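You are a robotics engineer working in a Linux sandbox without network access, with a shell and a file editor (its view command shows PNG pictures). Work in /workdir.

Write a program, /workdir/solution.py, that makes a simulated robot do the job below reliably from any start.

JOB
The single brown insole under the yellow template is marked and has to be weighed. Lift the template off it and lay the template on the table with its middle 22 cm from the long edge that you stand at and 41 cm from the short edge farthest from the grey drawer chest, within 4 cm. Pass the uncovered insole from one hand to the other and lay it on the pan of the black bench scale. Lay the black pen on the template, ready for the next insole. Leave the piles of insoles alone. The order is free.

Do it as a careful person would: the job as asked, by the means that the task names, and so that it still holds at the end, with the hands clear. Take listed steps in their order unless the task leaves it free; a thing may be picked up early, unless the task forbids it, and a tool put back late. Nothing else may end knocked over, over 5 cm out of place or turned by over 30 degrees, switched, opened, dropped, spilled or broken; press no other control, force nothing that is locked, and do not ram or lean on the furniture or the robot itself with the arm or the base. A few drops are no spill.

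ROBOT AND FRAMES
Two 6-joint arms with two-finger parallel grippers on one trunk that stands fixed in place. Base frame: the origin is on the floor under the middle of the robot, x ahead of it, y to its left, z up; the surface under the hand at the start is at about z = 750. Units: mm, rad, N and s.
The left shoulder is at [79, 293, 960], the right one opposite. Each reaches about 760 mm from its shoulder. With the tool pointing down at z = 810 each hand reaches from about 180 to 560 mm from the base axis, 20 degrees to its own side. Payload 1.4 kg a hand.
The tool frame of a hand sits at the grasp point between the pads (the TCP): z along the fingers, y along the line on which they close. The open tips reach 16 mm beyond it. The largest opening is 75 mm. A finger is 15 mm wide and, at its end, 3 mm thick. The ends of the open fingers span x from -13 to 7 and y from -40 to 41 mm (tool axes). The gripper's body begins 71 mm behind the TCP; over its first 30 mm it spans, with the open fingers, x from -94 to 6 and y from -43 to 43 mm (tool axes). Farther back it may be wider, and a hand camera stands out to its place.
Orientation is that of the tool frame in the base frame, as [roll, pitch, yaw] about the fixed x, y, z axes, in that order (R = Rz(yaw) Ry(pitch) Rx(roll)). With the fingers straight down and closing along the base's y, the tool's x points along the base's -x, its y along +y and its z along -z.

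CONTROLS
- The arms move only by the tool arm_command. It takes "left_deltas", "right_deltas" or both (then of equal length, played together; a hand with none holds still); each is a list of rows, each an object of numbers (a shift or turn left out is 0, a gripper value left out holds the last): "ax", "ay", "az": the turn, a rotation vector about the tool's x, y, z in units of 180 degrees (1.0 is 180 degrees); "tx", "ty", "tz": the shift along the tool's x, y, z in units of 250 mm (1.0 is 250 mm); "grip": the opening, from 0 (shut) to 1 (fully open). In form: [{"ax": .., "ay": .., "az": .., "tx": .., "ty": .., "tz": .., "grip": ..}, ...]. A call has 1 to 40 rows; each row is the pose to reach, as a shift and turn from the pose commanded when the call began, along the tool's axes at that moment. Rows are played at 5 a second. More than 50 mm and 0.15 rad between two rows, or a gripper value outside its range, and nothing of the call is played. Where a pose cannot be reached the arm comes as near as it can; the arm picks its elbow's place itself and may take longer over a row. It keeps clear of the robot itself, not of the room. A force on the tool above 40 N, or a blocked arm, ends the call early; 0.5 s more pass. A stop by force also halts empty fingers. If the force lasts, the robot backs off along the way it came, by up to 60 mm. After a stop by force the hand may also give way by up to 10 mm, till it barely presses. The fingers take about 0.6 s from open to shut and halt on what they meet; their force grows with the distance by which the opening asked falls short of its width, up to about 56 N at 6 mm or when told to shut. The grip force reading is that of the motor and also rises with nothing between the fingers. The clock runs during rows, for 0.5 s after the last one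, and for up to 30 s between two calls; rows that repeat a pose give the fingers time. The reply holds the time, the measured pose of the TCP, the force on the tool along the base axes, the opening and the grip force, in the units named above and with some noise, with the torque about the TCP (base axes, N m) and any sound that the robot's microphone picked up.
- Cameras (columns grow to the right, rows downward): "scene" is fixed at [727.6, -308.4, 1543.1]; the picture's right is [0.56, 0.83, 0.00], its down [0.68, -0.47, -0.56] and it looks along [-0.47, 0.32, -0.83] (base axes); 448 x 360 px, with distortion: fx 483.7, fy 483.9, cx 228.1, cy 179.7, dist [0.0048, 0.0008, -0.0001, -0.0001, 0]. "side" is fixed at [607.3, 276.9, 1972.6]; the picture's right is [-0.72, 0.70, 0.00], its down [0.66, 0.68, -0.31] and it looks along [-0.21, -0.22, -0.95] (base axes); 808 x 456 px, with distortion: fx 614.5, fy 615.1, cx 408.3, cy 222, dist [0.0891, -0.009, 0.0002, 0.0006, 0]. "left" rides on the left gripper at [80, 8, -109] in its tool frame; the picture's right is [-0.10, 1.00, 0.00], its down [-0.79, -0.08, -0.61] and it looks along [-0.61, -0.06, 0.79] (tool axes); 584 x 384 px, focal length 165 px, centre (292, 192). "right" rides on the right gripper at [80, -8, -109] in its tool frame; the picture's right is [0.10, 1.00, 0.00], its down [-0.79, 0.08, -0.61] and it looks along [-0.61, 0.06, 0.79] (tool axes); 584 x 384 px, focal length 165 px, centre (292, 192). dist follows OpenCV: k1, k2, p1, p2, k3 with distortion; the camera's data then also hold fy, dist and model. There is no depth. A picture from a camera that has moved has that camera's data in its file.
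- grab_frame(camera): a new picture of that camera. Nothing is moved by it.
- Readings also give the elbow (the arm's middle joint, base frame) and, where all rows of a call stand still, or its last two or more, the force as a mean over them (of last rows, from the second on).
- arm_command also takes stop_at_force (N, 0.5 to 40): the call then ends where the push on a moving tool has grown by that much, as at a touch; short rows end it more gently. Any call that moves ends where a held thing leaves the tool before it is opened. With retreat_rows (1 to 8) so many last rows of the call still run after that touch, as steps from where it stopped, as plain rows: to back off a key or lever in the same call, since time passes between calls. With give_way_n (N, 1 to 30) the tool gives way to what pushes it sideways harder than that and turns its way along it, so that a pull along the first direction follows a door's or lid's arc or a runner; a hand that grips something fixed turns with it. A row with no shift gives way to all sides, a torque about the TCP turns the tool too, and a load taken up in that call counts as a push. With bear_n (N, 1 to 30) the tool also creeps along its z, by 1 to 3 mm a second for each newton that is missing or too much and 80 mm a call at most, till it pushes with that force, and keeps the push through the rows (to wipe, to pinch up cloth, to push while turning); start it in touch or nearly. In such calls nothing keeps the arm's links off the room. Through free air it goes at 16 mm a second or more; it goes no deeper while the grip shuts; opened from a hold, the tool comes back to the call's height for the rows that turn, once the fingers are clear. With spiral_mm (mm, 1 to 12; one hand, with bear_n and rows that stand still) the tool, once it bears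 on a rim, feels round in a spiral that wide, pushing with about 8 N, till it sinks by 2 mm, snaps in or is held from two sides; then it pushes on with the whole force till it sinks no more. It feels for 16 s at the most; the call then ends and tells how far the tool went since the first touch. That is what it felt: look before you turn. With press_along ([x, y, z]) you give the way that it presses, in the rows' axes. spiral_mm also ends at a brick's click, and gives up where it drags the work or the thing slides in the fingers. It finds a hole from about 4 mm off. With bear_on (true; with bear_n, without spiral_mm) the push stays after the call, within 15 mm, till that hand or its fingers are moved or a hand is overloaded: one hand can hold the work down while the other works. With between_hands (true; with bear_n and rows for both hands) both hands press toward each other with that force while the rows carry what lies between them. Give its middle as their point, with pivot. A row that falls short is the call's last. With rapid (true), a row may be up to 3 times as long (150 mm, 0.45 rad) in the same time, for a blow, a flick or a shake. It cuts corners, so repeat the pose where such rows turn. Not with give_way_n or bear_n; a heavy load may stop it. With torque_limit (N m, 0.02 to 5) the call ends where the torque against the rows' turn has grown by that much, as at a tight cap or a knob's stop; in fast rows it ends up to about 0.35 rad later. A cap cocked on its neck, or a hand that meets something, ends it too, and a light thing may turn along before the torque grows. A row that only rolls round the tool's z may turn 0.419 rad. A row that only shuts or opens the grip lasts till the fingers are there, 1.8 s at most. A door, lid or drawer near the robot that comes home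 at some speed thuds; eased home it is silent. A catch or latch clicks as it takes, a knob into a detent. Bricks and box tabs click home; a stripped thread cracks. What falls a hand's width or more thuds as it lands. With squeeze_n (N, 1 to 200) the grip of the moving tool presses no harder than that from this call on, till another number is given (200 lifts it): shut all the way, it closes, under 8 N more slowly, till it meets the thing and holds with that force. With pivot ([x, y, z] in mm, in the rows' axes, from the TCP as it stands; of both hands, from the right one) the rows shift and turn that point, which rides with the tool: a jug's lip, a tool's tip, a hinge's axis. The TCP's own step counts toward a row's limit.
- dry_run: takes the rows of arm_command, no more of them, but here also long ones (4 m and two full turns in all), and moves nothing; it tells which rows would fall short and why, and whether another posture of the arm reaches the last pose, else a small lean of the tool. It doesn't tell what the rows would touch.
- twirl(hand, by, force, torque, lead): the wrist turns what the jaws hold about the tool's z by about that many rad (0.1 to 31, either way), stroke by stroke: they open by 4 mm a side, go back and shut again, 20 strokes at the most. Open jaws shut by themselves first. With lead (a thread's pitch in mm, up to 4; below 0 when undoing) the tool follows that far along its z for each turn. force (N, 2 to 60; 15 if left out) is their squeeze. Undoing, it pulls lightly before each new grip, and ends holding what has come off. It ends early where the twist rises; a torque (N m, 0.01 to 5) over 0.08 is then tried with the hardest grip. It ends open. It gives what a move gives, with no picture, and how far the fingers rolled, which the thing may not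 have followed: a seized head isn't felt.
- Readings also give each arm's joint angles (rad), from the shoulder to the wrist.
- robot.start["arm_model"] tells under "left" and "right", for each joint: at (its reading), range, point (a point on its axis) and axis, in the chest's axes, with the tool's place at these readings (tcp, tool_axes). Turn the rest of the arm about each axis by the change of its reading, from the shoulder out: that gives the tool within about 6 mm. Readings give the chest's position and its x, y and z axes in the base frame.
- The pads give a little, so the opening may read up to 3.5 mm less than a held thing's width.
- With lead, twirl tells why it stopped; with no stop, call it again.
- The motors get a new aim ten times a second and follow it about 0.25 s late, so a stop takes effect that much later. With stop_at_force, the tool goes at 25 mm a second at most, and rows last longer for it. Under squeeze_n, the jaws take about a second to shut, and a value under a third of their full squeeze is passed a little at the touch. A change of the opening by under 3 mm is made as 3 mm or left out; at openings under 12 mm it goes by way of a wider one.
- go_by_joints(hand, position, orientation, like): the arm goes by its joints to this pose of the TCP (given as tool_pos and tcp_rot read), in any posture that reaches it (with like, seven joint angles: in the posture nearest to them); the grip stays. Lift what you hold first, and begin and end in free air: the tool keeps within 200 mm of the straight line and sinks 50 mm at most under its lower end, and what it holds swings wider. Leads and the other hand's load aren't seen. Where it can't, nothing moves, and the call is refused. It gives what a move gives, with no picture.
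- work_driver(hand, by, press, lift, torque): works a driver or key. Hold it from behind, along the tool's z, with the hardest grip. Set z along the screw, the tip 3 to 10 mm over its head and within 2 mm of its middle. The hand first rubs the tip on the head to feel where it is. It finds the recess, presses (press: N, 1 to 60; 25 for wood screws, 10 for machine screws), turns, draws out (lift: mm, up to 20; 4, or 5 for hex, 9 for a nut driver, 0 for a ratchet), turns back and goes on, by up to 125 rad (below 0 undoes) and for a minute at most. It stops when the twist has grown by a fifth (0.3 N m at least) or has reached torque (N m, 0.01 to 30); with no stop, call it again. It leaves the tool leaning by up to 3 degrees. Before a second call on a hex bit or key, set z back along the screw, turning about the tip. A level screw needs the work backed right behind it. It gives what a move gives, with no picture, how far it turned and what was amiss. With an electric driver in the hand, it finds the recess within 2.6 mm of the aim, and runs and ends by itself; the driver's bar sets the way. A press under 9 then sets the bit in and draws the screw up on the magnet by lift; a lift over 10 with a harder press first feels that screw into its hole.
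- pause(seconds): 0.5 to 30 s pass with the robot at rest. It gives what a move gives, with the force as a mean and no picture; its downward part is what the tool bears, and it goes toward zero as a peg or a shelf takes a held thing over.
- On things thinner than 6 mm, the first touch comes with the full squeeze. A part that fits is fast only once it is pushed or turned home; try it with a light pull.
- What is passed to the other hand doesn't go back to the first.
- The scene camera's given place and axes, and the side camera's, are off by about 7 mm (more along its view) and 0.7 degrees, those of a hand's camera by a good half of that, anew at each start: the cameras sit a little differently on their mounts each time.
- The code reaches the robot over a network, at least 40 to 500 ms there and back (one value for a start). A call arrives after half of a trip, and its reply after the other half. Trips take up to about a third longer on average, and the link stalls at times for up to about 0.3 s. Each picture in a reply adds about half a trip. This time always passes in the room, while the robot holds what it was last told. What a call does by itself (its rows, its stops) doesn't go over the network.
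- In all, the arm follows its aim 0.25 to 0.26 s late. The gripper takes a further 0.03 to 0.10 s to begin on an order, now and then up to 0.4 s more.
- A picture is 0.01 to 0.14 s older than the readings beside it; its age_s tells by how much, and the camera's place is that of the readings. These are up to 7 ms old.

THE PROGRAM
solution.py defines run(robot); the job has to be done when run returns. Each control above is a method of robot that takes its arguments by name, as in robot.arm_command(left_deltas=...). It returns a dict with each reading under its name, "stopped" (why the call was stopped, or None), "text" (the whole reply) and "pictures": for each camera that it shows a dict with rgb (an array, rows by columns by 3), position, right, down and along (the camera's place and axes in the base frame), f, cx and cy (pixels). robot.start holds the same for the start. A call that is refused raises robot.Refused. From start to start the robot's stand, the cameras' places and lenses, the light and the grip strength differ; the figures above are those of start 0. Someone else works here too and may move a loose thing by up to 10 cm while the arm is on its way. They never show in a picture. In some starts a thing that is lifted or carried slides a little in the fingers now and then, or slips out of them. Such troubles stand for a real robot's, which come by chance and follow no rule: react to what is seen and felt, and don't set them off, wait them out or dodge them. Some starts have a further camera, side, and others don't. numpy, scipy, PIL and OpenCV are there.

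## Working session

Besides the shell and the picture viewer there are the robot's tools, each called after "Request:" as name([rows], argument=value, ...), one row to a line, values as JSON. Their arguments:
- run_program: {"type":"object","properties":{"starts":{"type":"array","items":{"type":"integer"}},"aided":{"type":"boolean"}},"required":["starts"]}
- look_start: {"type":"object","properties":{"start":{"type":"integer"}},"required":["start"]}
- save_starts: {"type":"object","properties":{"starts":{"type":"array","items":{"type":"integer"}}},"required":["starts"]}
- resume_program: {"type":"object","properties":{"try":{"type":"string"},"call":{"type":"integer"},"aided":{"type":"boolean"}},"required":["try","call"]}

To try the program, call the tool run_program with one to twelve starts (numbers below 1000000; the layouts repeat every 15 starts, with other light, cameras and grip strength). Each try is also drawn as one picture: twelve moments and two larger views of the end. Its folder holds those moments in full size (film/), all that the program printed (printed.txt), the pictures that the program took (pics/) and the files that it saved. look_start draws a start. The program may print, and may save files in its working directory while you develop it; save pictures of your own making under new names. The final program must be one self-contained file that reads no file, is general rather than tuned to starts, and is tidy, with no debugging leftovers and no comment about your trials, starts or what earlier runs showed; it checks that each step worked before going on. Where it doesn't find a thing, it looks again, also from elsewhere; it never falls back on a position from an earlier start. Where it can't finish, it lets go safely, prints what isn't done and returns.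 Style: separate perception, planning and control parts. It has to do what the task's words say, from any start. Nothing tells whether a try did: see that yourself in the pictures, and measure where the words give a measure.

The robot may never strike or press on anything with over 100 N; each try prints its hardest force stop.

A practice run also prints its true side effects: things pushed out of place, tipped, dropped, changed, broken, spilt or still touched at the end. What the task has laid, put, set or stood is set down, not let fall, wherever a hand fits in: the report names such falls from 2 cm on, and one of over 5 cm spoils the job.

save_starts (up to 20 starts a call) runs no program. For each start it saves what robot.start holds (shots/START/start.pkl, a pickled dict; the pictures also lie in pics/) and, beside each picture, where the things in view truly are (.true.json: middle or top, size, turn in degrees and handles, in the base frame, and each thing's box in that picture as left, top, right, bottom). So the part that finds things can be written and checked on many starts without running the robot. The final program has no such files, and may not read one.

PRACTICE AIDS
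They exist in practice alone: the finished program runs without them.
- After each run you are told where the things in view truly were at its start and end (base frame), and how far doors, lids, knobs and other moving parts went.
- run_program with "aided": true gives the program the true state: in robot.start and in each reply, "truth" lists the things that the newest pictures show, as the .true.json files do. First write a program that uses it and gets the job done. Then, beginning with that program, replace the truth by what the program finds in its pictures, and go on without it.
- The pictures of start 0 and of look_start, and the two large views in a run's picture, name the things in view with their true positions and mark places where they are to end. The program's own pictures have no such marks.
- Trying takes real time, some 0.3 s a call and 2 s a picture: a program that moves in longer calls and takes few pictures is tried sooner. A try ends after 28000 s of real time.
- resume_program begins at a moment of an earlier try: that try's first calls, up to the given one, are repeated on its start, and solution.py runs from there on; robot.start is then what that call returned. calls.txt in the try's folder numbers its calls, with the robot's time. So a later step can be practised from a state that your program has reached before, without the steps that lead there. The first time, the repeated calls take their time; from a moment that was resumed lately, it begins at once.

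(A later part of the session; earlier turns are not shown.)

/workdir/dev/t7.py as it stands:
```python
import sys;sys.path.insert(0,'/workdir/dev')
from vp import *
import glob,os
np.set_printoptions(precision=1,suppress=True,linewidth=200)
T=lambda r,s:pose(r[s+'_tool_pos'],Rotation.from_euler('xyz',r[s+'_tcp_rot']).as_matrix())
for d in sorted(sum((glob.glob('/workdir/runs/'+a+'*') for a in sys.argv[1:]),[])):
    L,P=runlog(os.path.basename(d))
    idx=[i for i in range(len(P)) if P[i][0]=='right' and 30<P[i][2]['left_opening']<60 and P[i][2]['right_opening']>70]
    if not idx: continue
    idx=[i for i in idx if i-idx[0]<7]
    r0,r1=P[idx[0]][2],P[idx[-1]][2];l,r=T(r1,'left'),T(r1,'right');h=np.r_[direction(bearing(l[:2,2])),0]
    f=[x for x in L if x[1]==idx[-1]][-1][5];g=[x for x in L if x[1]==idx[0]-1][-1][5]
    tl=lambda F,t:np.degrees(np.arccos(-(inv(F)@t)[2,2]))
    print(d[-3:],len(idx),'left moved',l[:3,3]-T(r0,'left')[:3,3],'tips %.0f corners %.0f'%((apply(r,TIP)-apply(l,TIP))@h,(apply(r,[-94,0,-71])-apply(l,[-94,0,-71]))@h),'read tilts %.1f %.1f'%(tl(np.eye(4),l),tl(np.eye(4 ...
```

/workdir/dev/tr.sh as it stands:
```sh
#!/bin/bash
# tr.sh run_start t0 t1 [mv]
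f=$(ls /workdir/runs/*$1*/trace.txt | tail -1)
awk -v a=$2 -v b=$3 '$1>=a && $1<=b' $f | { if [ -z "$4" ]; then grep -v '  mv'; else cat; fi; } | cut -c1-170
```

```bash
cd /workdir/dev; cat src/c_plan.py src/d_ctrl.py
```

```text
# ======================================================================================
# Planning
# ======================================================================================

TIP = np.array([6.0, 0.0, 16.0])    # the fingers' lowest corner when they lean, in the tool frame
CARRY = 38.0                        # how high things are carried over the table
EASY = 0.2                          # rad from the joints' limits that count as easy reach


def tool_pose(tip, heading, tilt):
    """Fingertips at `tip`, leaning forward by `tilt` along `heading`, the camera behind them."""
    axes = rot([0, 0, np.radians(heading)]) @ rot([0, -np.radians(tilt), 0]) @ np.diag([-1.0, 1, -1])
    return pose(np.asarray(tip, float) - axes @ TIP, axes)


class Kinematics:
    """One arm's chain of joints, to tell beforehand how well it reaches a pose."""

    ELBOW, NEARLY_STRAIGHT = 2, 0.25

    def __init__(self, start, side):
        model = start["arm_model"][side]
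        moving = [k for k, (low, high) in enumerate(model["range"]) if high > low]
        chest = pose(start["chest position"], np.array(start["chest axes"]).T)
        self.home = np.array(model["at"])[moving]
        self.low, self.high = np.array(model["range"])[moving].T
        self.points = apply(chest, np.array(model["point"])[moving])
        axes = np.array(model["axis"])[moving] @ chest[:3, :3].T
        self.axes = axes / norm(axes, axis=1, keepdims=True)
        self.tool = chest @ pose(model["tcp"], Rotation.from_matrix(np.array(model["tool_axes"]).T).as_matrix())

    def forward(self, angles):
        """The tool's pose and its Jacobian."""
        links, points, axes = np.eye(4), [], []
        for axis, point, angle in zip(self.axes, self.points, angles - self.home):
            points.append(apply(links, point))
            axes.append(links[:3, :3] @ axis)
            turn = rot(axis * angle)
            links = links @ pose(point - turn @ point, turn)
        tool = links @ self.tool
        return tool, np.hstack([np.cross(axes, tool[:3, 3] - points), axes]).T

    def margin(self, target):
        """The joints' least distance from their limits at this pose; -1 if it is out of reach."""
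        angles, scale = self.home, np.array([1, 1, 1, 200, 200, 200.0])
        for _ in range(40):
            tool, jacobian = self.forward(angles)
            error = np.r_[target[:3, 3] - tool[:3, 3], rotvec(target[:3, :3] @ tool[:3, :3].T)] * scale
            if norm(error) < 0.5:
                room = np.minimum(angles - self.low, self.high - angles)
                room[self.ELBOW] -= self.NEARLY_STRAIGHT
                return room.min()
            jacobian = jacobian * scale[:, None]
            change = np.linalg.solve(jacobian.T @ jacobian + 30 * np.eye(6), jacobian.T @ error)
            angles = np.clip(angles + change * min(1, 0.4 / abs(change).max()), self.low, self.high)
        return -1.0

    def ease(self, *targets):
        least = np.inf
        for target in targets:
            least = min(least, self.margin(target))
            if least < 0:
                break
        return least


@dataclass(frozen=True)
class Grip:
    """A way to take a thing by its two long sides. Places are those of the fingertips in its frame."""
    x: float
    y: float
    heights: tuple              # from the lowest to the highest that still holds
    slack: float                # how far off to the side the open fingers still clear it
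    opening: float
    squeeze: float
    holds: tuple                # openings that mean it is held
    soft_width: float = 0.0     # of a thing that squashes: its width here
    heading: float = 0.0        # 0: the hand comes from the thing's -x end, 180: from the other
    tilt: float = 35.0
    roll: float = 0.0           # about the thing's x

    def at(self, frame, height=0.0, back=0.0):
        tip = (self.x - back * direction(self.heading)[0], self.y, height)
        return frame @ pose(tip, rot([np.radians(self.roll), 0, 0])) @ tool_pose((0, 0, 0), self.heading, self.tilt)

    def variants(self, tilts):
        return [replace(self, heading=self.heading + turn, tilt=tilt) for tilt in tilts for turn in (0, 180)]


TEMPLATE_GRIP = Grip(-23, 2, (-10, 5.5), 3.5, opening=44, squeeze=35, holds=(28, 41))
TEMPLATE_END_GRIP = replace(TEMPLATE_GRIP, x=-90, y=1, opening=52, holds=(35, 46))
HEEL_GRIP = Grip(-77, -1.7, (-9, 0), 5, opening=75, squeeze=18, holds=(34, 62), soft_width=63, tilt=42)
WAIST_GRIP = Grip(-25, -4, (-9, 0), 6, opening=75, squeeze=18, holds=(32, 62), soft_width=60, heading=180)
TAKING_GRIP = replace(WAIST_GRIP, x=-2, y=-4.5, heights=(-12, -2), soft_width=64, tilt=42)
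PEN_GRIP = Grip(0, 0, (-25, 7), 8, opening=34, squeeze=15, holds=(3, 14))
NARROW_PEN_GRIP = replace(PEN_GRIP, opening=22, slack=5)
FINGERTIP = Grip(-25, 0, (-8, 6), 15, opening=4, squeeze=15, holds=(0, 0), tilt=30)     # to slide a thing with


def first_easy(options, ease, enough=EASY):
    """The first option that is easily reached, else the one that is reached best."""
    best, best_ease = None, 0.0
    for option in options:
        value = ease(*option)
        if value >= enough:
            return option
        if value > best_ease:
            best, best_ease = option, value
    if best is None:
        raise OutOfReach("it is out of reach")
    return best


def plan_move(arms, grips, source, targets=None):
    """An arm, a grip and one of the targets, such that the arm can pick and lay the thing."""
    source = levelled(source)

    def ease(arm, grip, target):
        return arm.kinematics.ease(grip.at(source), grip.at(target), grip.at(source, 60), grip.at(target, 60))

    return first_easy(product(arms, grips, targets or [source]), ease)


def plan_lay(arm, grip, targets):
    return first_easy(product(targets),
                      lambda target: arm.kinematics.ease(grip.at(target), grip.at(target, 60)))[0]


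def plan_lookout(arms, xy, headings, back=30.0, z=TABLE_Z + 125):
    """An arm, and a pose from which its camera sees the table round xy, ahead of the fingers' way."""
    poses = [tool_pose((*(xy - (back + more) * direction(heading)), z), heading, tilt)
             for heading in headings for more in (0, 40, 100) for tilt in (20, 30, 40)]
    return first_easy(product(arms, poses), lambda arm, lookout: arm.kinematics.ease(lookout))


def plan_handover(giver, taker, goal, z):
    """Where the insole changes hands: low over the table near its edge, where the taking hand
    could also pick it up, and with the giving hand's camera clear of the pile at the left."""
    def spot(shift, turn):
        forward, sideways = direction(turn)
        xy = apply(goal, [45 - FROM_LONG_EDGE + 127 * forward, 200 - 220 * sideways - shift, 0])
        return flat_pose(xy, z, yaw_of(goal) - turn)

    def ease(place):
        return min(giver.kinematics.ease(HEEL_GRIP.at(place)),
                   taker.kinematics.ease(TAKING_GRIP.at(place, -45), TAKING_GRIP.at(place, 60, 30)))

    spots = (spot(shift, turn) for shift in range(0, 250, 25) for turn in (45, 55, 35))
    return first_easy(product(spots), ease, enough=0.45)[0]


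def agreeing(edges):
    """Of weighted sightings of one edge, the group with the most weight that agrees."""
    groups = [[(other, weight) for other, weight in edges if abs(other.depth(edge.point)) < 35]
              for edge, _ in edges]
    return max(groups, key=weight_of, default=[])


def weight_of(edges):
    return sum(weight for _, weight in edges)


def template_goal(front, side):
    """The template's middle, from weighted sightings of the long and the short edge."""
    normal = sum(edge.normal * weight for edge, weight in front)
    normal /= norm(normal)
    across = direction(bearing(normal) - 90)
    goal = np.zeros(2)
    for axis, edges, distance in ((normal, front, FROM_LONG_EDGE), (across, side, FROM_SHORT_EDGE)):
        offsets, weights = zip(*((edge.point @ axis, weight) for edge, weight in edges))
        goal += (np.average(offsets, weights=weights) + distance) * axis
    return flat_pose(goal, TABLE_Z + TEMPLATE.rest, bearing(normal))


def turned(frame, turns):
    return [frame @ flat_pose((0, 0), 0, turn) for turn in turns]


def pan_targets(pan):
    """Across the scale by choice, which leaves its display and button free."""
    return turned(raised(pan, INSOLE.rest), (-90, -75, -105, -60, 90, 75, 60, -30, 0, 30, 180, 150, -150))


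def pen_targets(template):
    """Along the template by choice."""
    return turned(template @ pose([10, 1, 2 + PEN.rest]), (0, 180, 15, 195))


# ======================================================================================
# Control
# ======================================================================================

TRAVEL_Z = TABLE_Z + 110.0          # fingertip height at which an empty hand crosses the table
FULL_OPENING = 75.0


class Link:
    """The robot and its latest readings."""

    def __init__(self, robot):
        self.robot, self.readings = robot, robot.start

    def command(self, **arguments):
        try:
            self.readings = self.robot.arm_command(**arguments)
        except self.robot.Refused as refusal:
            raise Setback(f"a move was refused: {refusal}") from None
        return self.readings

    def pause(self, seconds):
        self.readings = self.robot.pause(seconds=seconds)

    def view(self, camera):
        return View(self.robot.grab_frame(camera=camera)["pictures"][camera])


@dataclass
class Load:
    """What a hand holds."""
    thing: Thing
    grip: Grip
    in_hand: np.ndarray         # its pose in the tool frame
    lean: np.ndarray            # how it seemed to lean while it was level: the arm's own error
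    haven: np.ndarray           # where to put it down if the step fails
    width: float = 1.0

    def tool_for(self, target):
        return target @ pose(rotation=self.lean) @ inv(self.in_hand)


class Arm:
    def __init__(self, link, side):
        self.link, self.side = link, side
        self.kinematics = Kinematics(link.readings, side)
        self.mount = Sighting(nominal_mount(side), 0.0)
        self.commanded = self.tool
        self.load = None
        sign = 1 if side == "left" else -1
        self.parking = tool_pose((270, 380 * sign, TABLE_Z + 230), 15 * sign, 0)

    def reading(self, name):
        return self.link.readings[f"{self.side}_{name}"]

    @property
    def tool(self):
        return pose(self.reading("tool_pos"), Rotation.from_euler("xyz", self.reading("tcp_rot")).as_matrix())

    @property
    def tip(self):
        return apply(self.tool, TIP)

    def feels(self, grip):
        """Whether the fingers press on something as wide as this grip expects."""
        return grip.holds[0] < self.reading("opening") < grip.holds[1] and self.reading("grasp_force") > 2

    def check_load(self):
        """Raise a setback if what the hand held is gone."""
        if self.load is None or self.feels(self.load.grip):
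            return
        self.link.pause(1.0)
        if not self.feels(self.load.grip):
            lost, self.load = self.load, None
            raise Setback(f"the {lost.thing.name} slipped out of the {self.side} hand")

    def play(self, target, step=35.0, opening=None, repeat=0, **options):
        """Take the commanded pose straight to the target; return why the call was stopped, if it was."""
        change = inv(self.commanded) @ target
        shift, turn = change[:3, 3], rotvec(change[:3, :3])
        count = int(np.clip(np.ceil(max(norm(shift) / step, norm(turn) / 0.12)), 1, 40 - repeat))
        rows = []
        for share in np.minimum(np.arange(1, count + repeat + 1) / count, 1):
            values = np.r_[shift / 250, turn / np.pi] * share
            rows.append(dict(zip(("tx", "ty", "tz", "ax", "ay", "az"), values.tolist())))
            if opening is not None:
                rows[-1]["grip"] = min(opening / FULL_OPENING, 1.0)
        reply = self.link.command(**{f"{self.side}_deltas": rows}, **options)
        fell_short = norm(self.tool[:3, 3] - target[:3, 3]) > 28 or "out of reach" in reply["text"]
        self.commanded = self.tool if reply["stopped"] or fell_short else target
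        return reply["stopped"]

    def move(self, target, **options):
        """Like play, but a stop is a setback, unless it was a false alarm about the load."""
        for _ in range(3):
            stopped = self.play(target, **options)
            self.check_load()
            if not stopped:
                return
            if "left the tool" not in stopped:
                break
        raise Setback(f"the {self.side} arm was {stopped}")

    def settle(self, target, tolerance=2.0, **options):
        """Go to the target, correcting for the sag and friction of the soft joints."""
        for attempt in range(5):
            tool = self.tool
            offset = self.commanded[:3, 3] - tool[:3, 3]
            twist = rotvec(self.commanded[:3, :3] @ tool[:3, :3].T)
            if attempt == 0 and abs(target[2, 3] - tool[2, 3]) > 30:
                offset, twist = np.zeros(3), np.zeros(3)
            self.move(nudged(target, np.r_[np.clip(offset, -15, 15), np.clip(twist, -0.06, 0.06)]), **options)
            if norm(self.tip - apply(target, TIP)) < tolerance:
                return
        if norm(self.tip - apply(target, TIP)) > 15:
            raise Setback(f"the {self.side} hand does not get to its place")

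    def rise(self, height, **options):
        self.move(raised(self.tool, height), **options)

    def travel(self, target, **options):
        """Take an empty hand to a pose, keeping it over the things on the table."""
        if apart(self.tool, target) > 40 or angle_between(self.tool, target) > 25:
            if self.tip[2] < TRAVEL_Z - 25:
                self.rise(TRAVEL_Z - self.tip[2])
            if angle_between(self.tool, target) > 110:
                self.move(self.parking)     # the short way round may lead past the wrist's limit
            if apply(target, TIP)[2] < TRAVEL_Z - 25:
                self.move(raised(target, TRAVEL_Z - 25 - apply(target, TIP)[2]), **options)
        self.move(target, **options)
        if norm(self.tool[:3, 3] - target[:3, 3]) > 20 or angle_between(self.tool, target) > 6:
            self.settle(target, 10)

    def park(self):
        if apart(self.tool, self.parking) > 20:
            self.travel(self.parking, opening=FULL_OPENING)

    def touch_down(self, depth):
        """Sink in small steps until the hand stays behind its command, at most by `depth`."""
        floor, free_lag = self.tool[2, 3] - depth, 12.0
        for _ in range(int(depth / 2.5) + 12):
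            before = self.tool[2, 3]
            self.move(raised(self.commanded, -2.5))
            now = self.tool[2, 3]
            lag = now - self.commanded[2, 3]
            if before - now > 1.5 and lag < 16:
                free_lag = max(lag, 5.0)
            if lag > free_lag + 4:
                return True
            if now <= floor:
                break
        return False

    def close(self, grip):
        """Shut the fingers where they are; tell whether they hold the thing."""
        for _ in range(3):
            if not self.play(self.commanded, opening=0, repeat=3, squeeze_n=grip.squeeze):
                break
        return self.feels(grip)

    def slide(self, shift):
        """Press the fingertips a little harder on what they touch, and draw it along."""
        self.move(raised(self.commanded, -10))
        self.move(pose(shift) @ self.commanded, step=6)
        self.rise(70, step=20)

    def open(self, opening):
        self.load = None
        self.play(self.commanded, opening=opening, repeat=1)

    def look(self, calibrate=False):
        """A picture from the hand's camera, and the tool's pose at that moment."""
        view = self.link.view(self.side)
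        nominal, opening = nominal_mount(self.side), self.reading("opening")
        tool = view.camera @ inv(nominal)
        if calibrate:
            self.mount = max(self.mount, fit_mount(view, nominal, opening), key=lambda mount: mount.quality)
        view.camera = tool @ self.mount.pose
        mask_gripper(view, tool, opening)
        return view, tool
```

```bash
cd /workdir/dev; cat src/e_job.py; cat src/build.py src/ed.py; ls ../runs | tail
```

```text
# ======================================================================================
# The job
# ======================================================================================

WORK_AREA = np.array([450.0, 0.0]), 400.0       # middle and radius of what the hands can get at
CAMERA_TRUST = {"left": 1.0, "side": 0.6, "scene": 0.1}
GOOD_FIT = 0.6                                  # of a thing that is followed from picture to picture
TRIES = 8
TASKS = {
    TEMPLATE: "laying the template at its place on the table",
    INSOLE: "passing the insole from hand to hand onto the scale",
    PEN: "laying the pen on the template",
}


class Job:
    def __init__(self, robot):
        self.link = Link(robot)
        self.left, self.right = self.arms = Arm(self.link, "left"), Arm(self.link, "right")
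        self.fixed_cameras = [name for name in ("side", "scene") if name in robot.start["pictures"]]
        self.fixed_views = {}   # their latest views
        self.places = {}        # where a hand's camera last saw each thing
        self.goal = self.pan = None
        self.passed = False     # whether the insole has changed hands
        self.laid = set()       # the things that have been laid, and not been found amiss since
        self.tries = dict.fromkeys(TASKS, 0)

    # ---- looking

    def look_from(self, arms, xy, headings, **where):
        """Take one of the hands to a lookout; return its arm and its view."""
        arm, lookout = plan_lookout(arms, np.asarray(xy), headings, **where)
        for other in self.arms:
            if other is not arm:
                other.park()
        arm.travel(lookout, opening=FULL_OPENING)
        return arm, arm.look(calibrate=True)[0]

    def surveys(self):
        """Groups of views of the work area: the fixed cameras', then the hands' from several places."""
        for arm in self.arms:
            arm.park()
        self.fixed_views = {name: self.link.view(name) for name in self.fixed_cameras}
        yield self.fixed_views.values()
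        for arm, xy in ((self.left, (470, 120)), (self.right, (420, -80)), (self.left, (560, 220)),
                        (self.right, (380, -220)), (self.left, (560, 20))):
            yield [self.look_from([arm], xy, (-30, 0), z=TABLE_Z + 200)[1]]

    def candidates(self, thing):
        """Poses where a thing may lie, the likeliest first."""
        if thing in self.places:
            yield self.places[thing]
        offered = []
        for views in self.surveys():
            found = [one for view in views for one in search(view, thing, *WORK_AREA, TABLE_Z + thing.rest)]
            for one in sorted(found, key=lambda one: -one.quality)[:4]:
                if all(apart(one.pose, other) > 50 for other in offered):
                    offered.append(one.pose)
                    yield one.pose

    def sight(self, view, thing, expected):
        """Note where a hand's view shows a thing that lies near `expected`; tell whether it does."""
        on_scale = thing is not SCALE and self.pan is not None and apart(expected, self.pan) < 100
        found = identify(view, thing, expected, (PAN_Z if on_scale else TABLE_Z) + thing.rest)
        if found:
            self.places[thing] = levelled(found.pose) if thing.slender else found.pose
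        return found is not None

    def locate(self, thing, arms, turn=0.0):
        """Find a thing with a hand's camera, by choice looking along it turned by `turn`.
        Return that arm and its view."""
        for expected in self.candidates(thing):
            for again in (True, False):
                headings = yaw_of(expected) + turn + np.array([0, 180, 90, -90])
                try:
                    arm, view = self.look_from(arms, expected[:2, 3], headings)
                except OutOfReach:
                    break
                if not self.sight(view, thing, expected):
                    break
                found = self.places[thing]
                askew = abs(direction(yaw_of(found) - yaw_of(expected))[1])
                if not again or (apart(found, expected) < 45 and askew < 0.35):
                    return arm, view
                expected = found
        raise Setback(f"the {thing.name} is not to be seen")

    def follow(self, arm, thing, width=1.0):
        """Refit a thing that the hand is closing in on; return the fingertips' place in its frame."""
        view, tool = arm.look()
        last = self.places[thing]
        now = fit(view, thing, last, width)
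        if now.quality < GOOD_FIT or apart(now.pose, last) > 25:
            raise Setback(f"the {thing.name} has moved")
        self.places[thing] = levelled(now.pose) if thing.slender else now.pose
        return apply(inv(self.places[thing]) @ tool, TIP)

    def inspect_load(self, arm):
        """See how the held thing sits in the fingers now; return the view."""
        arm.check_load()
        load = arm.load
        view, tool = arm.look()
        width = min(arm.reading("opening") / load.grip.soft_width, 1) if load.grip.soft_width else 1.0
        now = fit(view, load.thing, tool @ load.in_hand, width)
        if now.quality > GOOD_FIT:
            load.in_hand, load.width = inv(tool) @ now.pose, now.width
        self.places[load.thing] = tool @ load.in_hand
        return view

    def measure_table(self):
        """Work out the template's place from the table's edges, each seen twice if possible."""
        self.locate(TEMPLATE, [self.left])
        template = self.places[TEMPLATE]
        fronts, sides = [], []

        def note(rim, camera):
            front = long_edge(rim)
            if front:
                fronts.append((front, CAMERA_TRUST[camera]))
            side = short_edge(rim, front or agreeing(fronts)[0][0], template[:2, 3]) if fronts else None
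            if side:
                sides.append((side, CAMERA_TRUST[camera]))

        for camera, view in self.fixed_views.items():
            note(table_rim(view), camera)
        ahead = bearing(fronts[0][0].normal) if fronts else yaw_of(template)
        for aside, back in ((70, 95), (130, 95), (40, 160), (100, 200)):
            xy = template[:2, 3] + aside * direction(ahead + 90)
            _, view = self.look_from([self.left], xy, (ahead, ahead + 20), back=back, z=TABLE_Z + 170)
            z = TABLE_Z
            if self.sight(view, TEMPLATE, template):
                beneath = fit(view, UNCOVERED, self.places[TEMPLATE] @ INSOLE_UNDER_TEMPLATE)
                if beneath.quality > GOOD_FIT:
                    z = level_by(view, beneath) - INSOLE.rest
            note(table_rim(view, z), "left")
            if min(weight_of(agreeing(fronts)), weight_of(agreeing(sides))) > CAMERA_TRUST["left"]:
                break
        if not (fronts and sides):
            raise Setback("the table's corner is not to be seen")
        self.goal = template_goal(agreeing(fronts), agreeing(sides))
        self.places[INSOLE] = levelled(template) @ INSOLE_UNDER_TEMPLATE

    def find_pan(self):
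        _, view = self.locate(SCALE, [self.right], 90)
        self.pan = pan_of(view, self.places[SCALE])

    def calibrate(self, arm):
        """Show the fingers to their camera against the bare table."""
        for shift in (0, 50, -50):
            if arm.mount.quality < 0.8:
                xy = apply(self.goal, [shift - 70, -30, 0])[:2]
                self.look_from([arm], xy, (0, -30, 30), back=0, z=TABLE_Z + 85)

    # ---- handling

    def line_up(self, arm, thing, grip, heights, slope=0.0, width=1.0):
        """Bring the open fingers down over the thing in stages, looking at each."""
        for height in (*heights, heights[-1], heights[-1]):
            last = height == heights[-1]
            arm.settle(grip.at(self.places[thing], height, slope * (height - heights[-1])),
                       1.2 if last else 3.0, opening=grip.opening)
            for other in self.arms:
                other.check_load()
            tip = self.follow(arm, thing, width)
            if last and abs(tip[1] - grip.y) < grip.slack / 3 and abs(tip[2] - height) < 3:
                break
        return tip

    def reach_down(self, arm, thing, grip):
        """Lower the fingers on a lying thing until they touch; return their place in its frame."""
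        top, place = grip.heights[1], self.places[thing]
        if angle_between(arm.tool, grip.at(place)) > 35:
            arm.travel(grip.at(place, 100))
        tip = self.line_up(arm, thing, grip, (top + 40, top + 14, top + 6))
        arm.touch_down(tip[2] - grip.heights[0])
        return self.follow(arm, thing)

    def seize(self, arm, thing, grip, tip, haven):
        """Shut the fingers on a thing that they stand astride of."""
        if abs(tip[1] - grip.y) > grip.slack or tip[2] > grip.heights[1]:
            raise Setback(f"the fingers are not astride the {thing.name}")
        place = self.places[thing]
        in_hand = inv(arm.tool) @ place
        if not arm.close(grip):
            raise Setback(f"the fingers missed the {thing.name}")
        lean = rotvec((inv(levelled(place)) @ place)[:3, :3])
        arm.load = Load(thing, grip, in_hand, rot(np.clip(lean, -0.07, 0.07)), haven)

    def slide_clear(self, arm, thing, grip, view):
        """If something leaves a finger no room beside a flat thing, slide the thing away from it
        under the fingertips, and tell that it did."""
        plus, minus = crowding(view, thing, grip.at(self.places[thing], -thing.rest), grip.opening)
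        if thing.slender or max(plus, minus) < max(0.1, 2 * min(plus, minus)):
            return False
        away = np.sign(minus - plus) * direction(grip.heading)[0]
        presses = [replace(FINGERTIP, x=x, y=8 * away, roll=-15 * away, heading=grip.heading, tilt=tilt)
                   for x in (-25, -70) for tilt in (30, 42)]
        self.reach_down(arm, thing, plan_move([arm], presses, self.places[thing])[1])
        shift = 50 * away * levelled(self.places[thing])[:3, 1]
        arm.slide(shift)
        self.places[thing] = pose(shift) @ self.places[thing]
        return True

    def pick(self, thing, arms, grips, targets=None):
        """Lift a thing with a grip that also serves one of the targets; return the arm and that target."""
        looking, view = self.locate(thing, arms, grips[0].heading)
        for slides in range(4):
            place = self.places[thing]
            arm, grip, target = plan_move(arms, grips, place, targets)
            if arm is not looking or angle_between(arm.tool, grip.at(place)) > 35:
                looking, view = self.locate(thing, [arm], grip.heading)
            if slides == 3 or not self.slide_clear(arm, thing, grip, view):
                break
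            looking, view = self.locate(thing, [arm], grip.heading)
        tip = self.reach_down(arm, thing, grip)
        self.seize(arm, thing, grip, tip, levelled(self.places[thing]))
        arm.settle(raised(arm.tool, CARRY), 6, step=12)
        self.inspect_load(arm)
        return arm, target

    def carry(self, arm, target):
        """Take the load to a pose in the air, and return the hand's view from there."""
        for _ in range(3):
            wanted = arm.load.tool_for(target)
            if angle_between(wanted, arm.load.grip.at(target)) > 18:
                raise Setback(f"the {arm.load.thing.name} hangs askew")
            if wanted[2, 3] > arm.tool[2, 3] + 8:
                arm.settle(raised(arm.tool, wanted[2, 3] - arm.tool[2, 3]), 5)
            arm.settle(wanted, 4, step=25)
            view = self.inspect_load(arm)
            again = arm.load.tool_for(target)
            if norm(again[:3, 3] - wanted[:3, 3]) < 6 and angle_between(again, wanted) < 3:
                break
        return view

    def set_down(self, arm, target):
        """Lower the load until it rests, let go and draw the hand up."""
        load = arm.load
        arm.settle(load.tool_for(raised(target, 16)), 2.5, step=15)
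        if not arm.touch_down(45):
            raise Setback(f"there is nothing under the {load.thing.name}")
        self.places[load.thing] = arm.tool @ load.in_hand
        arm.move(raised(arm.commanded, 4))
        arm.open(load.grip.opening + 4)
        arm.rise(70, step=20)

    def hand_over(self):
        """Pass the insole from the left hand, which holds its heel, to the right hand."""
        giver, taker, grip = self.left, self.right, TAKING_GRIP
        self.carry(giver, plan_handover(giver, taker, self.goal, giver.load.haven[2, 3] + CARRY))
        place = self.places[INSOLE]
        taker.travel(grip.at(levelled(place), 100, 50), opening=FULL_OPENING)
        giver.check_load()
        seen = identify(taker.look()[0], HELD_INSOLE, place, place[2, 3], 60, giver.load.width)
        if seen is None:
            raise Setback("the right hand does not see the insole in the left")
        self.places[INSOLE] = seen.pose
        tip = self.line_up(taker, INSOLE, grip, (45, 14, np.mean(grip.heights)), 0.5, seen.width)
        self.seize(taker, INSOLE, grip, tip, plan_lay(taker, grip, pan_targets(self.pan)))
        self.passed = True
        giver.open(FULL_OPENING)
        giver.move(giver.tool @ pose([0, 0, -80]), step=20)
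        giver.park()
        self.inspect_load(taker)

    def recover(self):
        """Put down what the hands hold, and lift them clear."""
        for arm in sorted(self.arms, key=lambda arm: (arm.load is not None, arm is self.right)):
            try:
                if arm.load is not None:
                    arm.settle(arm.load.tool_for(raised(arm.load.haven, 30)), 6, step=20)
                    self.set_down(arm, arm.load.haven)
            except Setback as setback:
                print(f"Setback in putting down: {setback}.")
            try:
                if arm.load is not None or arm.tip[2] < TRAVEL_Z - 25:
                    arm.open(max(arm.reading("opening") + 20, 44))
                    arm.rise(max(TRAVEL_Z - arm.tip[2], 20), step=20)
                if any(other.load for other in self.arms):
                    arm.park()
            except Setback as setback:
                print(f"Setback in drawing back: {setback}.")

    # ---- the steps and their checks

    def lay_template(self):
        if self.goal is None:
            self.measure_table()
        grips = TEMPLATE_GRIP.variants((35, 42)) + [TEMPLATE_END_GRIP, replace(TEMPLATE_END_GRIP, tilt=42)]
        arm, target = self.pick(TEMPLATE, self.arms, grips, turned(self.goal, (0, 10, 20, -10)))
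        self.carry(arm, raised(target, CARRY))
        self.set_down(arm, target)

    def check_template(self):
        self.locate(TEMPLATE, self.arms)
        if apart(self.places[TEMPLATE], self.goal) > 22:
            raise Setback("the template lies off its place")

    def lay_insole(self):
        if self.pan is None:
            self.find_pan()
            self.calibrate(self.right)
        if self.passed:
            self.pick(INSOLE, [self.right], WAIST_GRIP.variants((30, 38, 15)), pan_targets(self.pan))
        else:
            self.pick(INSOLE, [self.left], [HEEL_GRIP])
            self.hand_over()
        target = plan_lay(self.right, self.right.load.grip, pan_targets(self.pan))
        self.carry(self.right, raised(target, 30))
        self.set_down(self.right, target)

    def check_insole(self):
        _, view = self.locate(INSOLE, [self.right], 180)
        if self.sight(view, SCALE, self.places[SCALE]):
            self.pan = pan_of(view, self.places[SCALE])
        else:
            self.find_pan()
        if apart(self.places[INSOLE], self.pan) > 35:
            raise Setback("the insole lies off the pan")

    def lay_pen(self):
        template = levelled(self.places[TEMPLATE])
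        grip = PEN_GRIP if self.tries[PEN] < 3 else replace(NARROW_PEN_GRIP, x=15 * (self.tries[PEN] % 3 - 1))
        arm, target = self.pick(PEN, self.arms, grip.variants((30, 38)), pen_targets(template))
        view = self.carry(arm, raised(target, CARRY - 5))
        if not self.sight(view, TEMPLATE, self.places[TEMPLATE]):
            raise Setback("the template is not to be seen")
        self.set_down(arm, levelled(self.places[TEMPLATE]) @ inv(template) @ target)
        self.link.pause(2.0)

    def check_pen(self):
        _, view = self.locate(TEMPLATE, self.arms)
        template = self.places[TEMPLATE]
        for pen in search(view.within(template), PEN, (10, 0), 70, 2 + PEN.rest):
            if abs(pen.pose[1, 3]) < 17 and fit(view, PEN, template @ pen.pose).quality > PEN.least_fit:
                self.places[PEN] = levelled(template @ pen.pose)
                return
        raise Setback("the pen does not lie on the template")

    def see_to(self, thing, lay, check):
        """Lay a thing unless it has been laid, and check it; try again after a setback."""
        while thing in self.laid or self.tries[thing] < TRIES:
            try:
                if thing not in self.laid:
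                    self.tries[thing] += 1
                    lay()
                check()
                self.laid.add(thing)
                return
            except Setback as setback:
                print(f"Setback in {TASKS[thing]}: {setback}.")
                self.laid.discard(thing)
                self.recover()

    def work(self):
        """Go through the steps until a whole round of them finds nothing left to do."""
        while True:
            before = dict(self.tries)
            self.see_to(TEMPLATE, self.lay_template, self.check_template)
            if TEMPLATE in self.laid:
                self.see_to(INSOLE, self.lay_insole, self.check_insole)
                self.see_to(PEN, self.lay_pen, self.check_pen)
            if self.tries == before:
                return

    def finish(self):
        """Leave the hands empty and clear, and say how things stand."""
        self.recover()
        for arm in self.arms:
            try:
                arm.park()
            except Setback as setback:
                print(f"Setback in drawing back: {setback}.")
        for thing, task in TASKS.items():
            print("Done:" if thing in self.laid else "NOT done:", task)


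def run(robot):
    job = Job(robot)
    try:
        job.work()
    finally:
        job.finish()
import sys,os
d=os.path.dirname(os.path.abspath(__file__))
parts=[p for p in ('a_head.py','b_perc.py','c_plan.py','d_ctrl.py','e_job.py') if os.path.exists(f'{d}/{p}')]
s=''.join(open(f'{d}/{p}').read() for p in parts)
s=s.replace('@@TPL@@',open(d+'/tpl.txt').read()).replace('@@INS@@',open(d+'/ins.txt').read()).rstrip()+'\n'
open(d+'/../sol.py','w').write(s)
if len(sys.argv)>1:
    for x in sys.argv[1:]:
        if x!='clean': s+='\n\n'+open(f'{d}/{x}').read()
    open('/workdir/solution.py','w').write(s)
def sub(f,a,b):
    s=open(f).read(); assert s.count(a)==1,(f,a,s.count(a)); open(f,'w').write(s.replace(a,b))
def between(f,a,b,new):
    s=open(f).read();i=s.index(a);j=s.index(b,i) if b else len(s);open(f,'w').write(s[:i]+new+s[j:])
H,P,C,D,J,Z='a_head.py','b_perc.py','c_plan.py','d_ctrl.py','e_job.py','z_dbg.py'
014_start103
014_start104
014_start105
014_start106
015_start101
015_start107
015_start108
015_start109
016_start107
016_start109
```

```bash
cd /workdir/dev; ./tr.sh 016_start107 0 400 | grep -v '  fit\|search' | head -120; python3 t7.py 016
```

```text
   0.0 == measure_table
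   9.3   mount 0.76 [-1.2  0.5 -2.3]
   9.3   long [331.1 -23.5] -44.9 733
   9.3   short [942.9 113.1] -135.0 429
   9.3   long [295.4 -58.9] -44.7 453
   9.3   short None
  11.7   mount 0.85 [-1.3  0.4 -2.3]
  11.7   long [474.1 118.7] -44.2 400
  11.7   short [883.2 199.6] -134.2 418
  11.7 goal [579.1 -86.9 758. ] [  0.    0.  -44.5]
  11.7 == pick
  14.1   mount 0.84 [-1.3  0.4 -2.1]
  14.1 plan left -90 0.0 35 [579.1 -86.9 758. ] [  0.    0.  -44.5]
  14.1 crowd 0.00 0.00
  17.5  follow template [-92.8  -3.6  44.3]
  20.4  follow template [-89.2   0.8  21.4]
  24.3  follow template [-89.    0.6  11.4]
  33.8 touch True [544.7 126.9 754.9]
  33.8  follow template [-89.   -0.1  -1.6]
  33.8 == seize
  39.7  load template [-99.1   1.   -0.7] [-1.8  0.5 -0.8] 39.0 35.3
  39.7 == carry
  43.5  load template [-99.    0.6  -1.1] [-3.4  0.5  0.5] 39.0 35.6
  43.5 == set_down
  58.8 touch True [512.4 -21.  750.7]
  63.3 == check_template
  66.3   mount 0.68 [-1.2  0.5 -2.3]
  69.0   mount 0.81 [-1.2  0.4 -2.3]
  73.6 PRINT Setback in passing the insole from hand to hand onto the scale: the insole has moved.
  73.6 == recover
  86.8   mount 0.87 [-3.7  0.1  0.3]
  86.8 == calibrate
  86.8 == pick
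  94.2   mount 0.84 [-1.3  0.4 -2.5]
  96.3   mount 0.75 [-1.3  0.7 -2.9]
  96.3 plan left -77 0.0 42 [695.4  71.6 752.3] [  0.    0.  -45.3]
  96.3 crowd 1.00 0.00
  96.3 plan left -25 0.0 42 [695.4  71.6 752.3] [  0.    0.  -45.3]
 100.1  follow insole [-24.1  -9.1  45.5]
 103.0  follow insole [-26.5  -8.9  17.9]
 106.9  follow insole [-25.3  -6.6  11.8]
 112.0 touch True [676.2  87.4 760.9]
 112.0  follow insole [-24.3  -5.9   7.4]
 120.1   mount 0.78 [-1.1  0.6 -2.9]
 122.3   mount 0.60 [-1.6  0.8 -2.6]
 122.3 plan left -77 0.0 42 [696.   72.7 753.6] [  0.    0.  -45.2]
 122.3 crowd 1.00 0.00
 122.3 plan left -25 0.0 42 [696.   72.7 753.6] [  0.    0.  -45.2]
 125.9  follow insole [-25.5  -7.7  45. ]
 129.3  follow insole [-25.6  -8.2  18.8]
 131.0  follow insole [-25.2  -8.2  13.5]
 137.3 touch True [677.2  85.7 760.2]
 137.3  follow insole [-22.   -6.6   7.3]
 145.3   mount 0.79 [-1.1  0.6 -2.8]
 147.4   mount 0.72 [-1.6  0.8 -2.4]
 147.4 plan left -77 0.0 42 [695.9  73.3 753.6] [  0.    0.  -45.1]
 147.4 crowd 1.00 0.00
 147.4 plan left -25 0.0 42 [695.9  73.3 753.6] [  0.    0.  -45.1]
 151.4  follow insole [-22.4  -7.9  48.2]
 157.9  follow insole [-26.8  -8.1  18. ]
 164.1  follow insole [-26.2  -7.2  10.6]
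 169.2 touch True [675.7  87.4 761. ]
 169.2  follow insole [-24.3  -6.2   7.5]
 177.3   mount 0.72 [-1.3  0.8 -2.9]
 179.5   mount 0.59 [ 0.4  0.2 -6.7]
 179.5 plan left -77 0.0 42 [696.4  73.3 753.5] [  0.   0. -45.]
 186.6  follow insole [-78.   -5.   35.6]
 189.3  follow insole [-76.4  -2.9  14.8]
 192.3  follow insole [-76.6  -2.5   7. ]
 199.8 touch True [642.8 130.1 749.6]
 199.8  follow insole [-76.8  -2.2  -2.8]
 199.8 == seize
 208.3  load insole [-78.   -0.6  -1.4] [-0.2 -0.1 -0.3] 45.5 11.7
 208.3 == hand_over
 208.3 spot [549.4   4.5 790.6] [  0.    0.  -89.5]
 208.3 == carry
 213.5  load insole [-79.8  -0.2  -0.9] [-1.2  0.5  0.5] 45.5 11.4
 224.9  follow insole [ 29.4 -10.8  41.9]
 229.1  follow insole [ 6.1 -4.2 13.7]
 235.5  follow insole [-3.3 -3.5 -7.9]
 235.5 == seize
 248.1  load insole [-1.9 -1.4 -1.9] [ 2.4 -1.2  0.2] 49.0 21.0
 248.1 == carry
 251.8  load insole [-2.  -0.9 -2.3] [ 2.1  0.8 -0.3] 49.0 20.9
 251.8 == set_down
 270.2 touch True [ 486.9 -254.5  763.3]
 274.5 == check_insole
 277.3   mount 0.76 [-3.4 -0.1 -0.4]
 277.3 == pick
 288.8   mount 0.91 [-1.4  0.8 -2. ]
 288.8 plan right 0 180.0 30 [585.4 -98.2 757.7] [  0.    0.  152.1]
 299.2   mount 0.87 [-3.7  0.1  0.4]
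 299.2 crowd 0.01 0.00
 303.0  follow pen [-0.1 -6.1 52. ]
 307.0  follow pen [ 0.6 -2.1 19.9]
 313.2  follow pen [-1.   0.2 11.9]
 328.5 touch True [416.3 -50.9 747.3]
 328.5  follow pen [-4.1  2.3 -7.6]
 328.5 == seize
 335.6  load pen [ -7.3  -0.6 -12.3] [ 0.3  1.1 -0.2] 8.2 36.0
 335.6 == carry
 341.4  load pen [-10.5  -0.3 -14.3] [ 0.2  1.2 -0.6] 8.2 36.0
 341.4 == set_down
 352.3 touch True [ 602.7 -102.9  753. ]
 359.7 == check_pen
 368.7   mount 0.79 [-1.1  0.3 -2.3]
 368.7 == check_template
 370.8   mount 0.65 [-1.2  0.7 -3. ]
 370.8 == check_insole
 378.4   mount 0.71 [-3.3 -0.2 -1.2]
 378.4 == check_pen
 386.3   mount 0.74 [-1.1  0.7 -2.8]
 386.3 == recover
 391.5 PRINT Done: laying the template at its place on the table
 391.5 PRINT Done: passing the insole from hand to hand onto the scale
 391.5 PRINT Done: laying the pen on the template
107 4 left moved [-0.3  0.  -1.2] tips 74 corners 50 read tilts 42.3 45.3 rel 41.6 42.1 x -79 -4
109 4 left moved [-0.3 -0.2 -0.4] tips 67 corners 45 read tilts 40.9 47.4 rel 40.4 41.7 x -80 -3
```

```bash
cd /workdir/dev; ./tr.sh 016_start109 0 400 | grep -v '  fit\|search' | head -130; ls ../runs/016_start109
```

```text
   0.0 == measure_table
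   8.4   mount 0.90 [ 5.3 -3.8 -6.4]
   8.4   long [410.8 130.3] -44.8 339
   8.4   short None
   8.4   long [327.   42.9] -45.1 628
   8.4   short None
  10.5   mount 0.90 [ 5.1 -3.8 -6.5]
  10.5   long [430.  148.8] -45.0 503
  10.5   short [818.  267.3] -134.7 322
  12.3   mount 0.84 [ 5.3 -3.9 -6.9]
  12.3   long [455.7 174.7] -45.5 356
  12.3   short [823.8 258. ] -135.0 334
  12.3 goal [547.8 -44.2 758. ] [  0.    0.  -45.2]
  12.3 == pick
  14.7   mount 0.93 [ 5.3 -3.7 -6.5]
  14.7 plan left -90 0.0 35 [547.8 -44.2 758. ] [  0.    0.  -45.2]
  14.7 crowd 0.00 0.00
  17.6  follow template [-88.3  -3.5  43.8]
  22.6  follow template [-89.4   0.3  18.6]
  27.7  follow template [-88.2  -0.7   9.8]
  32.8  follow template [-91.    0.3  12.5]
  45.4 touch True [514.8 162.6 758.5]
  45.4  follow template [-83.7   4.8   0.6]
  45.4 == seize
  45.4 PRINT Setback in laying the template at its place on the table: the fingers are not astride the template.
  45.4 == recover
  49.4 == pick
  50.8   mount 0.88 [ 5.3 -3.8 -6.3]
  50.8 plan left -90 0.0 35 [547.8 -44.2 758. ] [  0.    0.  -45.2]
  50.8 crowd 0.00 0.00
  53.6  follow template [-88.5  -4.6  44.5]
  58.7  follow template [-89.7  -0.3  16.9]
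  61.9  follow template [-89.6  -0.2  11.3]
  69.8 touch True [501.7 158.  755.9]
  69.8  follow template [-89.3  -0.6  -2.6]
  69.8 == seize
  75.0  load template [-101.     2.1    1.1] [ 0.8  0.7 -1.7] 39.1 33.5
  75.0 == carry
  78.2  load template [-100.5    1.5    0.4] [-1.2  0.6 -1.5] 39.1 33.0
  78.2 == set_down
  91.9 touch True [484.3  23.4 751. ]
  95.7 == check_template
  98.2   mount 0.75 [ 5.6 -3.8 -6.8]
 100.6   mount 0.87 [ 5.1 -3.8 -6.3]
 105.1  follow insole [-24.5  -9.1  42.8]
 110.2  follow insole [-26.  -10.4  16. ]
 114.3  follow insole [-24.3  -9.6  12.1]
 118.5 touch True [562.8 108.3 760.6]
 118.5  follow insole [-20.4  -8.1   6.7]
 125.1 SLID
 133.8   mount 0.85 [-0.8  1.5 -3.2]
 133.8 == calibrate
 133.8 == pick
 140.2   mount 0.90 [ 5.2 -3.8 -6.4]
 140.2 plan left -77 0.0 42 [581.6  93.2 754.1] [  0.    0.  -43.7]
 140.2 crowd 0.00 0.00
 143.3  follow insole [-73.1  -6.5  40. ]
 147.5  follow insole [-76.1  -2.7  14.1]
 150.7  follow insole [-75.6  -2.4   6.6]
 156.7 touch True [525.6 149.9 751. ]
 156.7  follow insole [-75.8  -2.3  -3.3]
 156.7 == seize
 162.5  load insole [-79.5  -0.2  -2.5] [ 2.7  2.1 -0. ] 42.5 15.1
 162.5 == hand_over
 162.5 spot [519.2  47.5 793.6] [  0.    0.  -90.2]
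 162.5 == carry
 166.9  load insole [-79.8  -0.6  -2.4] [ 0.1  1.5 -0.2] 42.5 14.5
 175.2  follow insole [29.4 -5.7 39.3]
 177.7  follow insole [11.7 -5.6 14.9]
 179.0  follow insole [-3.5 -4.6 -7.4]
 179.0 == seize
 190.9  load insole [-4.3 -1.  -5.8] [ 0.5 -2.1  0.6] 47.6 22.1
 190.9 == carry
 198.1  load insole [-4.4 -0.7 -6.3] [ 0.5 -0.2  0.2] 47.6 22.4
 198.1 == set_down
 207.4 touch True [ 457.6 -218.7  772.5]
 211.6 == check_insole
 213.2   mount 0.76 [-0.7  1.5 -3.3]
 213.2 == pick
 223.2   mount 0.88 [ 5.1 -3.7 -6.4]
 223.2 plan left 0 0.0 38 [555.6 -58.1 760.2] [  0.    0.  -44.9]
 223.2 crowd 0.00 0.00
 226.2  follow pen [ 3.5 -1.9 50.2]
 228.1  follow pen [ 1.3 -0.8 21.6]
 230.3  follow pen [-0.3 -0.1 12.9]
 240.1 touch True [376.2  -9.6 752.5]
 240.1  follow pen [ 1.7  1.5 -6.9]
 240.1 == seize
 246.3  load pen [ 0.6  0.3 -6.8] [0.1 1.  0.2] 8.2 32.1
 246.3 == carry
 250.4  load pen [-2.9  0.1 -5.3] [ 0.1  1.5 -0.2] 8.2 32.5
 250.4 == set_down
 270.0 touch True [562.2 -56.4 762.1]
 277.6 == check_pen
 279.7   mount 0.72 [ 5.6 -3.9 -6.9]
 279.7 == check_template
 281.4   mount 0.68 [ 4.6 -3.9 -4.5]
 281.4 == check_insole
 288.2   mount 0.68 [-0.5  1.5 -4. ]
 288.2 == check_pen
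 295.4   mount 0.71 [ 5.6 -4.  -6.4]
 295.4 == recover
 299.9 PRINT Done: laying the template at its place on the table
 299.9 PRINT Done: passing the insole from hand to hand onto the scale
 299.9 PRINT Done: laying the pen on the template
calls.txt
film
film.png
log.pkl
pics
printed.txt
solution.py
trace.txt
```

```bash
cd /workdir/dev; ./tr.sh 016_start109 114 126 1; ./tr.sh 016_start107 106 120 1;  ./tr.sh 016_start107 179 210 1
```

```text
 114.3     mv l [558.9 109.7 766.2] err [ 1.6 -0.8  6.5] F [-3.6  0.9  2.6] o 4.1 0.0   
 114.3   fit 22 insole 1.00 w1.00 [582.3  98.3 754.6] [ -1.1  -0.8 -44.1]
 114.3  follow insole [-24.3  -9.6  12.1]
 115.7     mv l [558.7 109.9 763. ] err [ 1.5 -0.7  5.8] F [-0.4 -0.1 -0.1] o 4.1 0.0   
 116.6     mv l [558.4 109.6 761. ] err [ 1.2 -0.9  6.4] F [-0.9  0.2  2.9] o 4.1 0.0   
 117.5     mv l [560.3 109.4 760.6] err [ 3.  -1.1  8.4] F [-5.1  1.6  4.2] o 4.1 0.1   
 118.5     mv l [562.8 108.3 760.6] err [ 5.3 -2.1 10.8] F [-3.6  0.8  3.1] o 4.1 0.0   
 118.5 touch True [562.8 108.3 760.6]
 118.5   fit 23 insole 1.00 w1.00 [582.2  99.1 754.1] [ -1.1  -0.8 -44.1]
 118.5  follow insole [-20.4  -8.1   6.7]
 119.8     mv l [569.3 105.7 759.3] err [11.4 -4.6 19.3] F [-3.3  2.6  4. ] o 4.1 0.0   
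 123.3     mv l [615.4 160.4 751.6] err [ 2.4 -7.4 11.8] F [-6.1  0.7  3.6] o 4.1 0.2   
 125.1     mv l [611.3 161.6 810.5] err [ -3.8   1.1 -10.9] F [-3.4 -0.5 -2.3] o 4.1 0.1   
 125.1 SLID
 106.9     mv l [674.6  88.2 764.8] err [ 1.6 -0.3  6.2] F [-14.2   5.    2.5] o 4.5 0.1   
 106.9   fit 21 insole 1.00 w1.00 [697.   74.3 753.6] [ -1.3  -0.2 -44.9]
 106.9  follow insole [-25.3  -6.6  11.8]
 108.6     mv l [674.5  87.8 764.1] err [ 1.6 -0.7  8. ] F [-4.4  1.6  2.4] o 4.5 0.1   
 109.7     mv l [673.8  88.4 761.1] err [ 0.9 -0.1  7.5] F [-4.5  1.2  2.4] o 4.5 0.1   
 110.8     mv l [675.3  87.8 760.6] err [ 2.3 -0.7  9.5] F [-11.2   4.5   2.1] o 4.5 0.0   
 112.0     mv l [676.2  87.4 760.9] err [ 3.2 -1.1 12.2] F [-3.7  0.5  1.8] o 4.5 0.0   
 112.0 touch True [676.2  87.4 760.9]
 112.0   fit 22 insole 1.00 w1.00 [697.3  74.7 753.5] [ -1.   -0.2 -44.9]
 112.0  follow insole [-24.3  -5.9   7.4]
 113.7     mv l [681.9  85.1 759.6] err [ 8.5 -3.2 20.7] F [-3.5  1.4  2.8] o 4.5 0.0   
 116.5     mv l [652.2  49.3 751.8] err [13.9 -3.5 12.8] F [ 7.6 -2.2  0.2] o 4.5 0.1   
 118.4     mv l [649.3  51.1 809.2] err [ -2.6   1.6 -12.5] F [-3.2  0.9 -2.7] o 4.5 0.0   
 179.5     mv l [641.  124.8 865.4] err [-2.4 -0.1 -9.5] F [-0.9 -0.2 -1.3] o 75.0 0.0   
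 179.5   mount 0.59 [ 0.4  0.2 -6.7]
 179.5   search 36 insole 0.74 [695.4  73.4] -45; 0.40 [815.4 135.4] -75; 0.40 [657.4 107.4] -54;
 179.5   fit 36 insole 0.92 w1.00 [696.4  73.3 753.5] [ -2.3  -0.  -45. ]
 179.5 plan left -77 0.0 42 [696.4  73.3 753.5] [  0.   0. -45.]
 181.8     mv l [647.6 126.7 805.8] err [ 5.3 -1.1 12.2] F [-1.6 -0.7  1.9] o 75.0 0.2   
 183.0     mv l [638.2 127.8 788. ] err [ 1.7 -1.1  6.8] F [ 2.7 -0.5  0. ] o 75.0 0.1   
 184.1     mv l [639.4 128.3 790.1] err [-0.6 -0.5  3.4] F [ 1.4 -1.3 -2. ] o 75.0 0.0   
 185.4     mv l [645.4 126.9 798.8] err [ 2.7 -1.4  8.6] F [ 7.  -0.4  0.9] o 75.0 0.1   
 186.6     mv l [639.8 128.6 788.9] err [ 0.7 -0.5  4.1] F [-10.2   1.5   1. ] o 75.0 0.1   
 186.6   fit 37 insole 1.00 w1.00 [697.8  76.5 753.1] [ -1.8   0.1 -45. ]
 186.6  follow insole [-78.   -5.   35.6]
 188.3     mv l [642.9 127.9 773.9] err [ 1.1 -2.5 10.6] F [-2.6  0.2  2.8] o 74.8 0.0   
 189.3     mv l [642.4 128.7 767.8] err [ 1.  -3.9 11. ] F [-4.2  0.7  2.1] o 74.8 0.1   
 189.3   fit 38 insole 0.97 w1.00 [697.9  77.1 753. ] [ -1.5   0.1 -45. ]
 189.3  follow insole [-76.4  -2.9  14.8]
 191.1     mv l [641.9 129.3 759.7] err [ 0.4 -5.1 11.5] F [-1.5  0.9  3.9] o 74.8 0.0   
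 192.3     mv l [642.4 129.5 759.7] err [ 0.4 -6.  12.1] F [-2.4  0.1  2.2] o 74.8 0.0   
 192.3   fit 39 insole 1.00 w1.00 [698.5  77.8 752.8] [ -1.4   0.1 -45. ]
 192.3  follow insole [-76.6  -2.5   7. ]
 194.1     mv l [642.  129.6 756.4] err [ 0.1 -5.9 11.3] F [-10.1   0.8   3.5] o 74.8 0.1   
 195.2     mv l [641.6 129.9 754. ] err [-0.3 -5.7 11.4] F [-4.6  0.   2.7] o 74.8 0.0   
 196.4     mv l [641.8 130.  751.6] err [-0.1 -5.6 11.5] F [-6.2  1.2  3.8] o 74.8 0.1   
 197.5     mv l [642.2 130.1 749.9] err [ 0.3 -5.5 12.3] F [-7.7  0.5  3.6] o 74.8 0.0   
 198.7     mv l [642.6 130.  749.7] err [ 0.7 -5.5 14.6] F [-8.7  0.8  4.9] o 74.8 0.1   
 199.8     mv l [642.8 130.1 749.6] err [ 0.8 -5.5 17. ] F [-8.5  0.1  5.3] o 74.8 0.1   
 199.8 touch True [642.8 130.1 749.6]
 199.8   fit 40 insole 1.00 w1.00 [698.5  77.9 752.6] [ -1.2  -0.  -45.1]
 199.8  follow insole [-76.8  -2.2  -2.8]
 199.8 == seize
 205.1     mv l [646.8 129.2 749.4] err [ 4.6 -6.2 16.7] F [-13.7   2.1   4.1] o 45.5 11.6   
 207.0     mv l [639.5 130.1 770. ] err [ -6.7   0.8 -17.2] F [ 0.9 -0.2 -2. ] o 45.5 11.0   
 208.3     mv l [646.9 128.9 784.9] err [ -6.5   0.5 -17.5] F [-6.5  1.6 -2.1] o 45.5 11.7   
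 208.3   fit 41 insole 0.77 w0.72 [702.6  74.5 787.6] [ -1.3  -0.6 -45.1]
 208.3  load insole [-78.   -0.6  -1.4] [-0.2 -0.1 -0.3] 45.5 11.7
 208.3 == hand_over
 208.3 spot [549.4   4.5 790.6] [  0.    0.  -89.5]
 208.3 == carry
```

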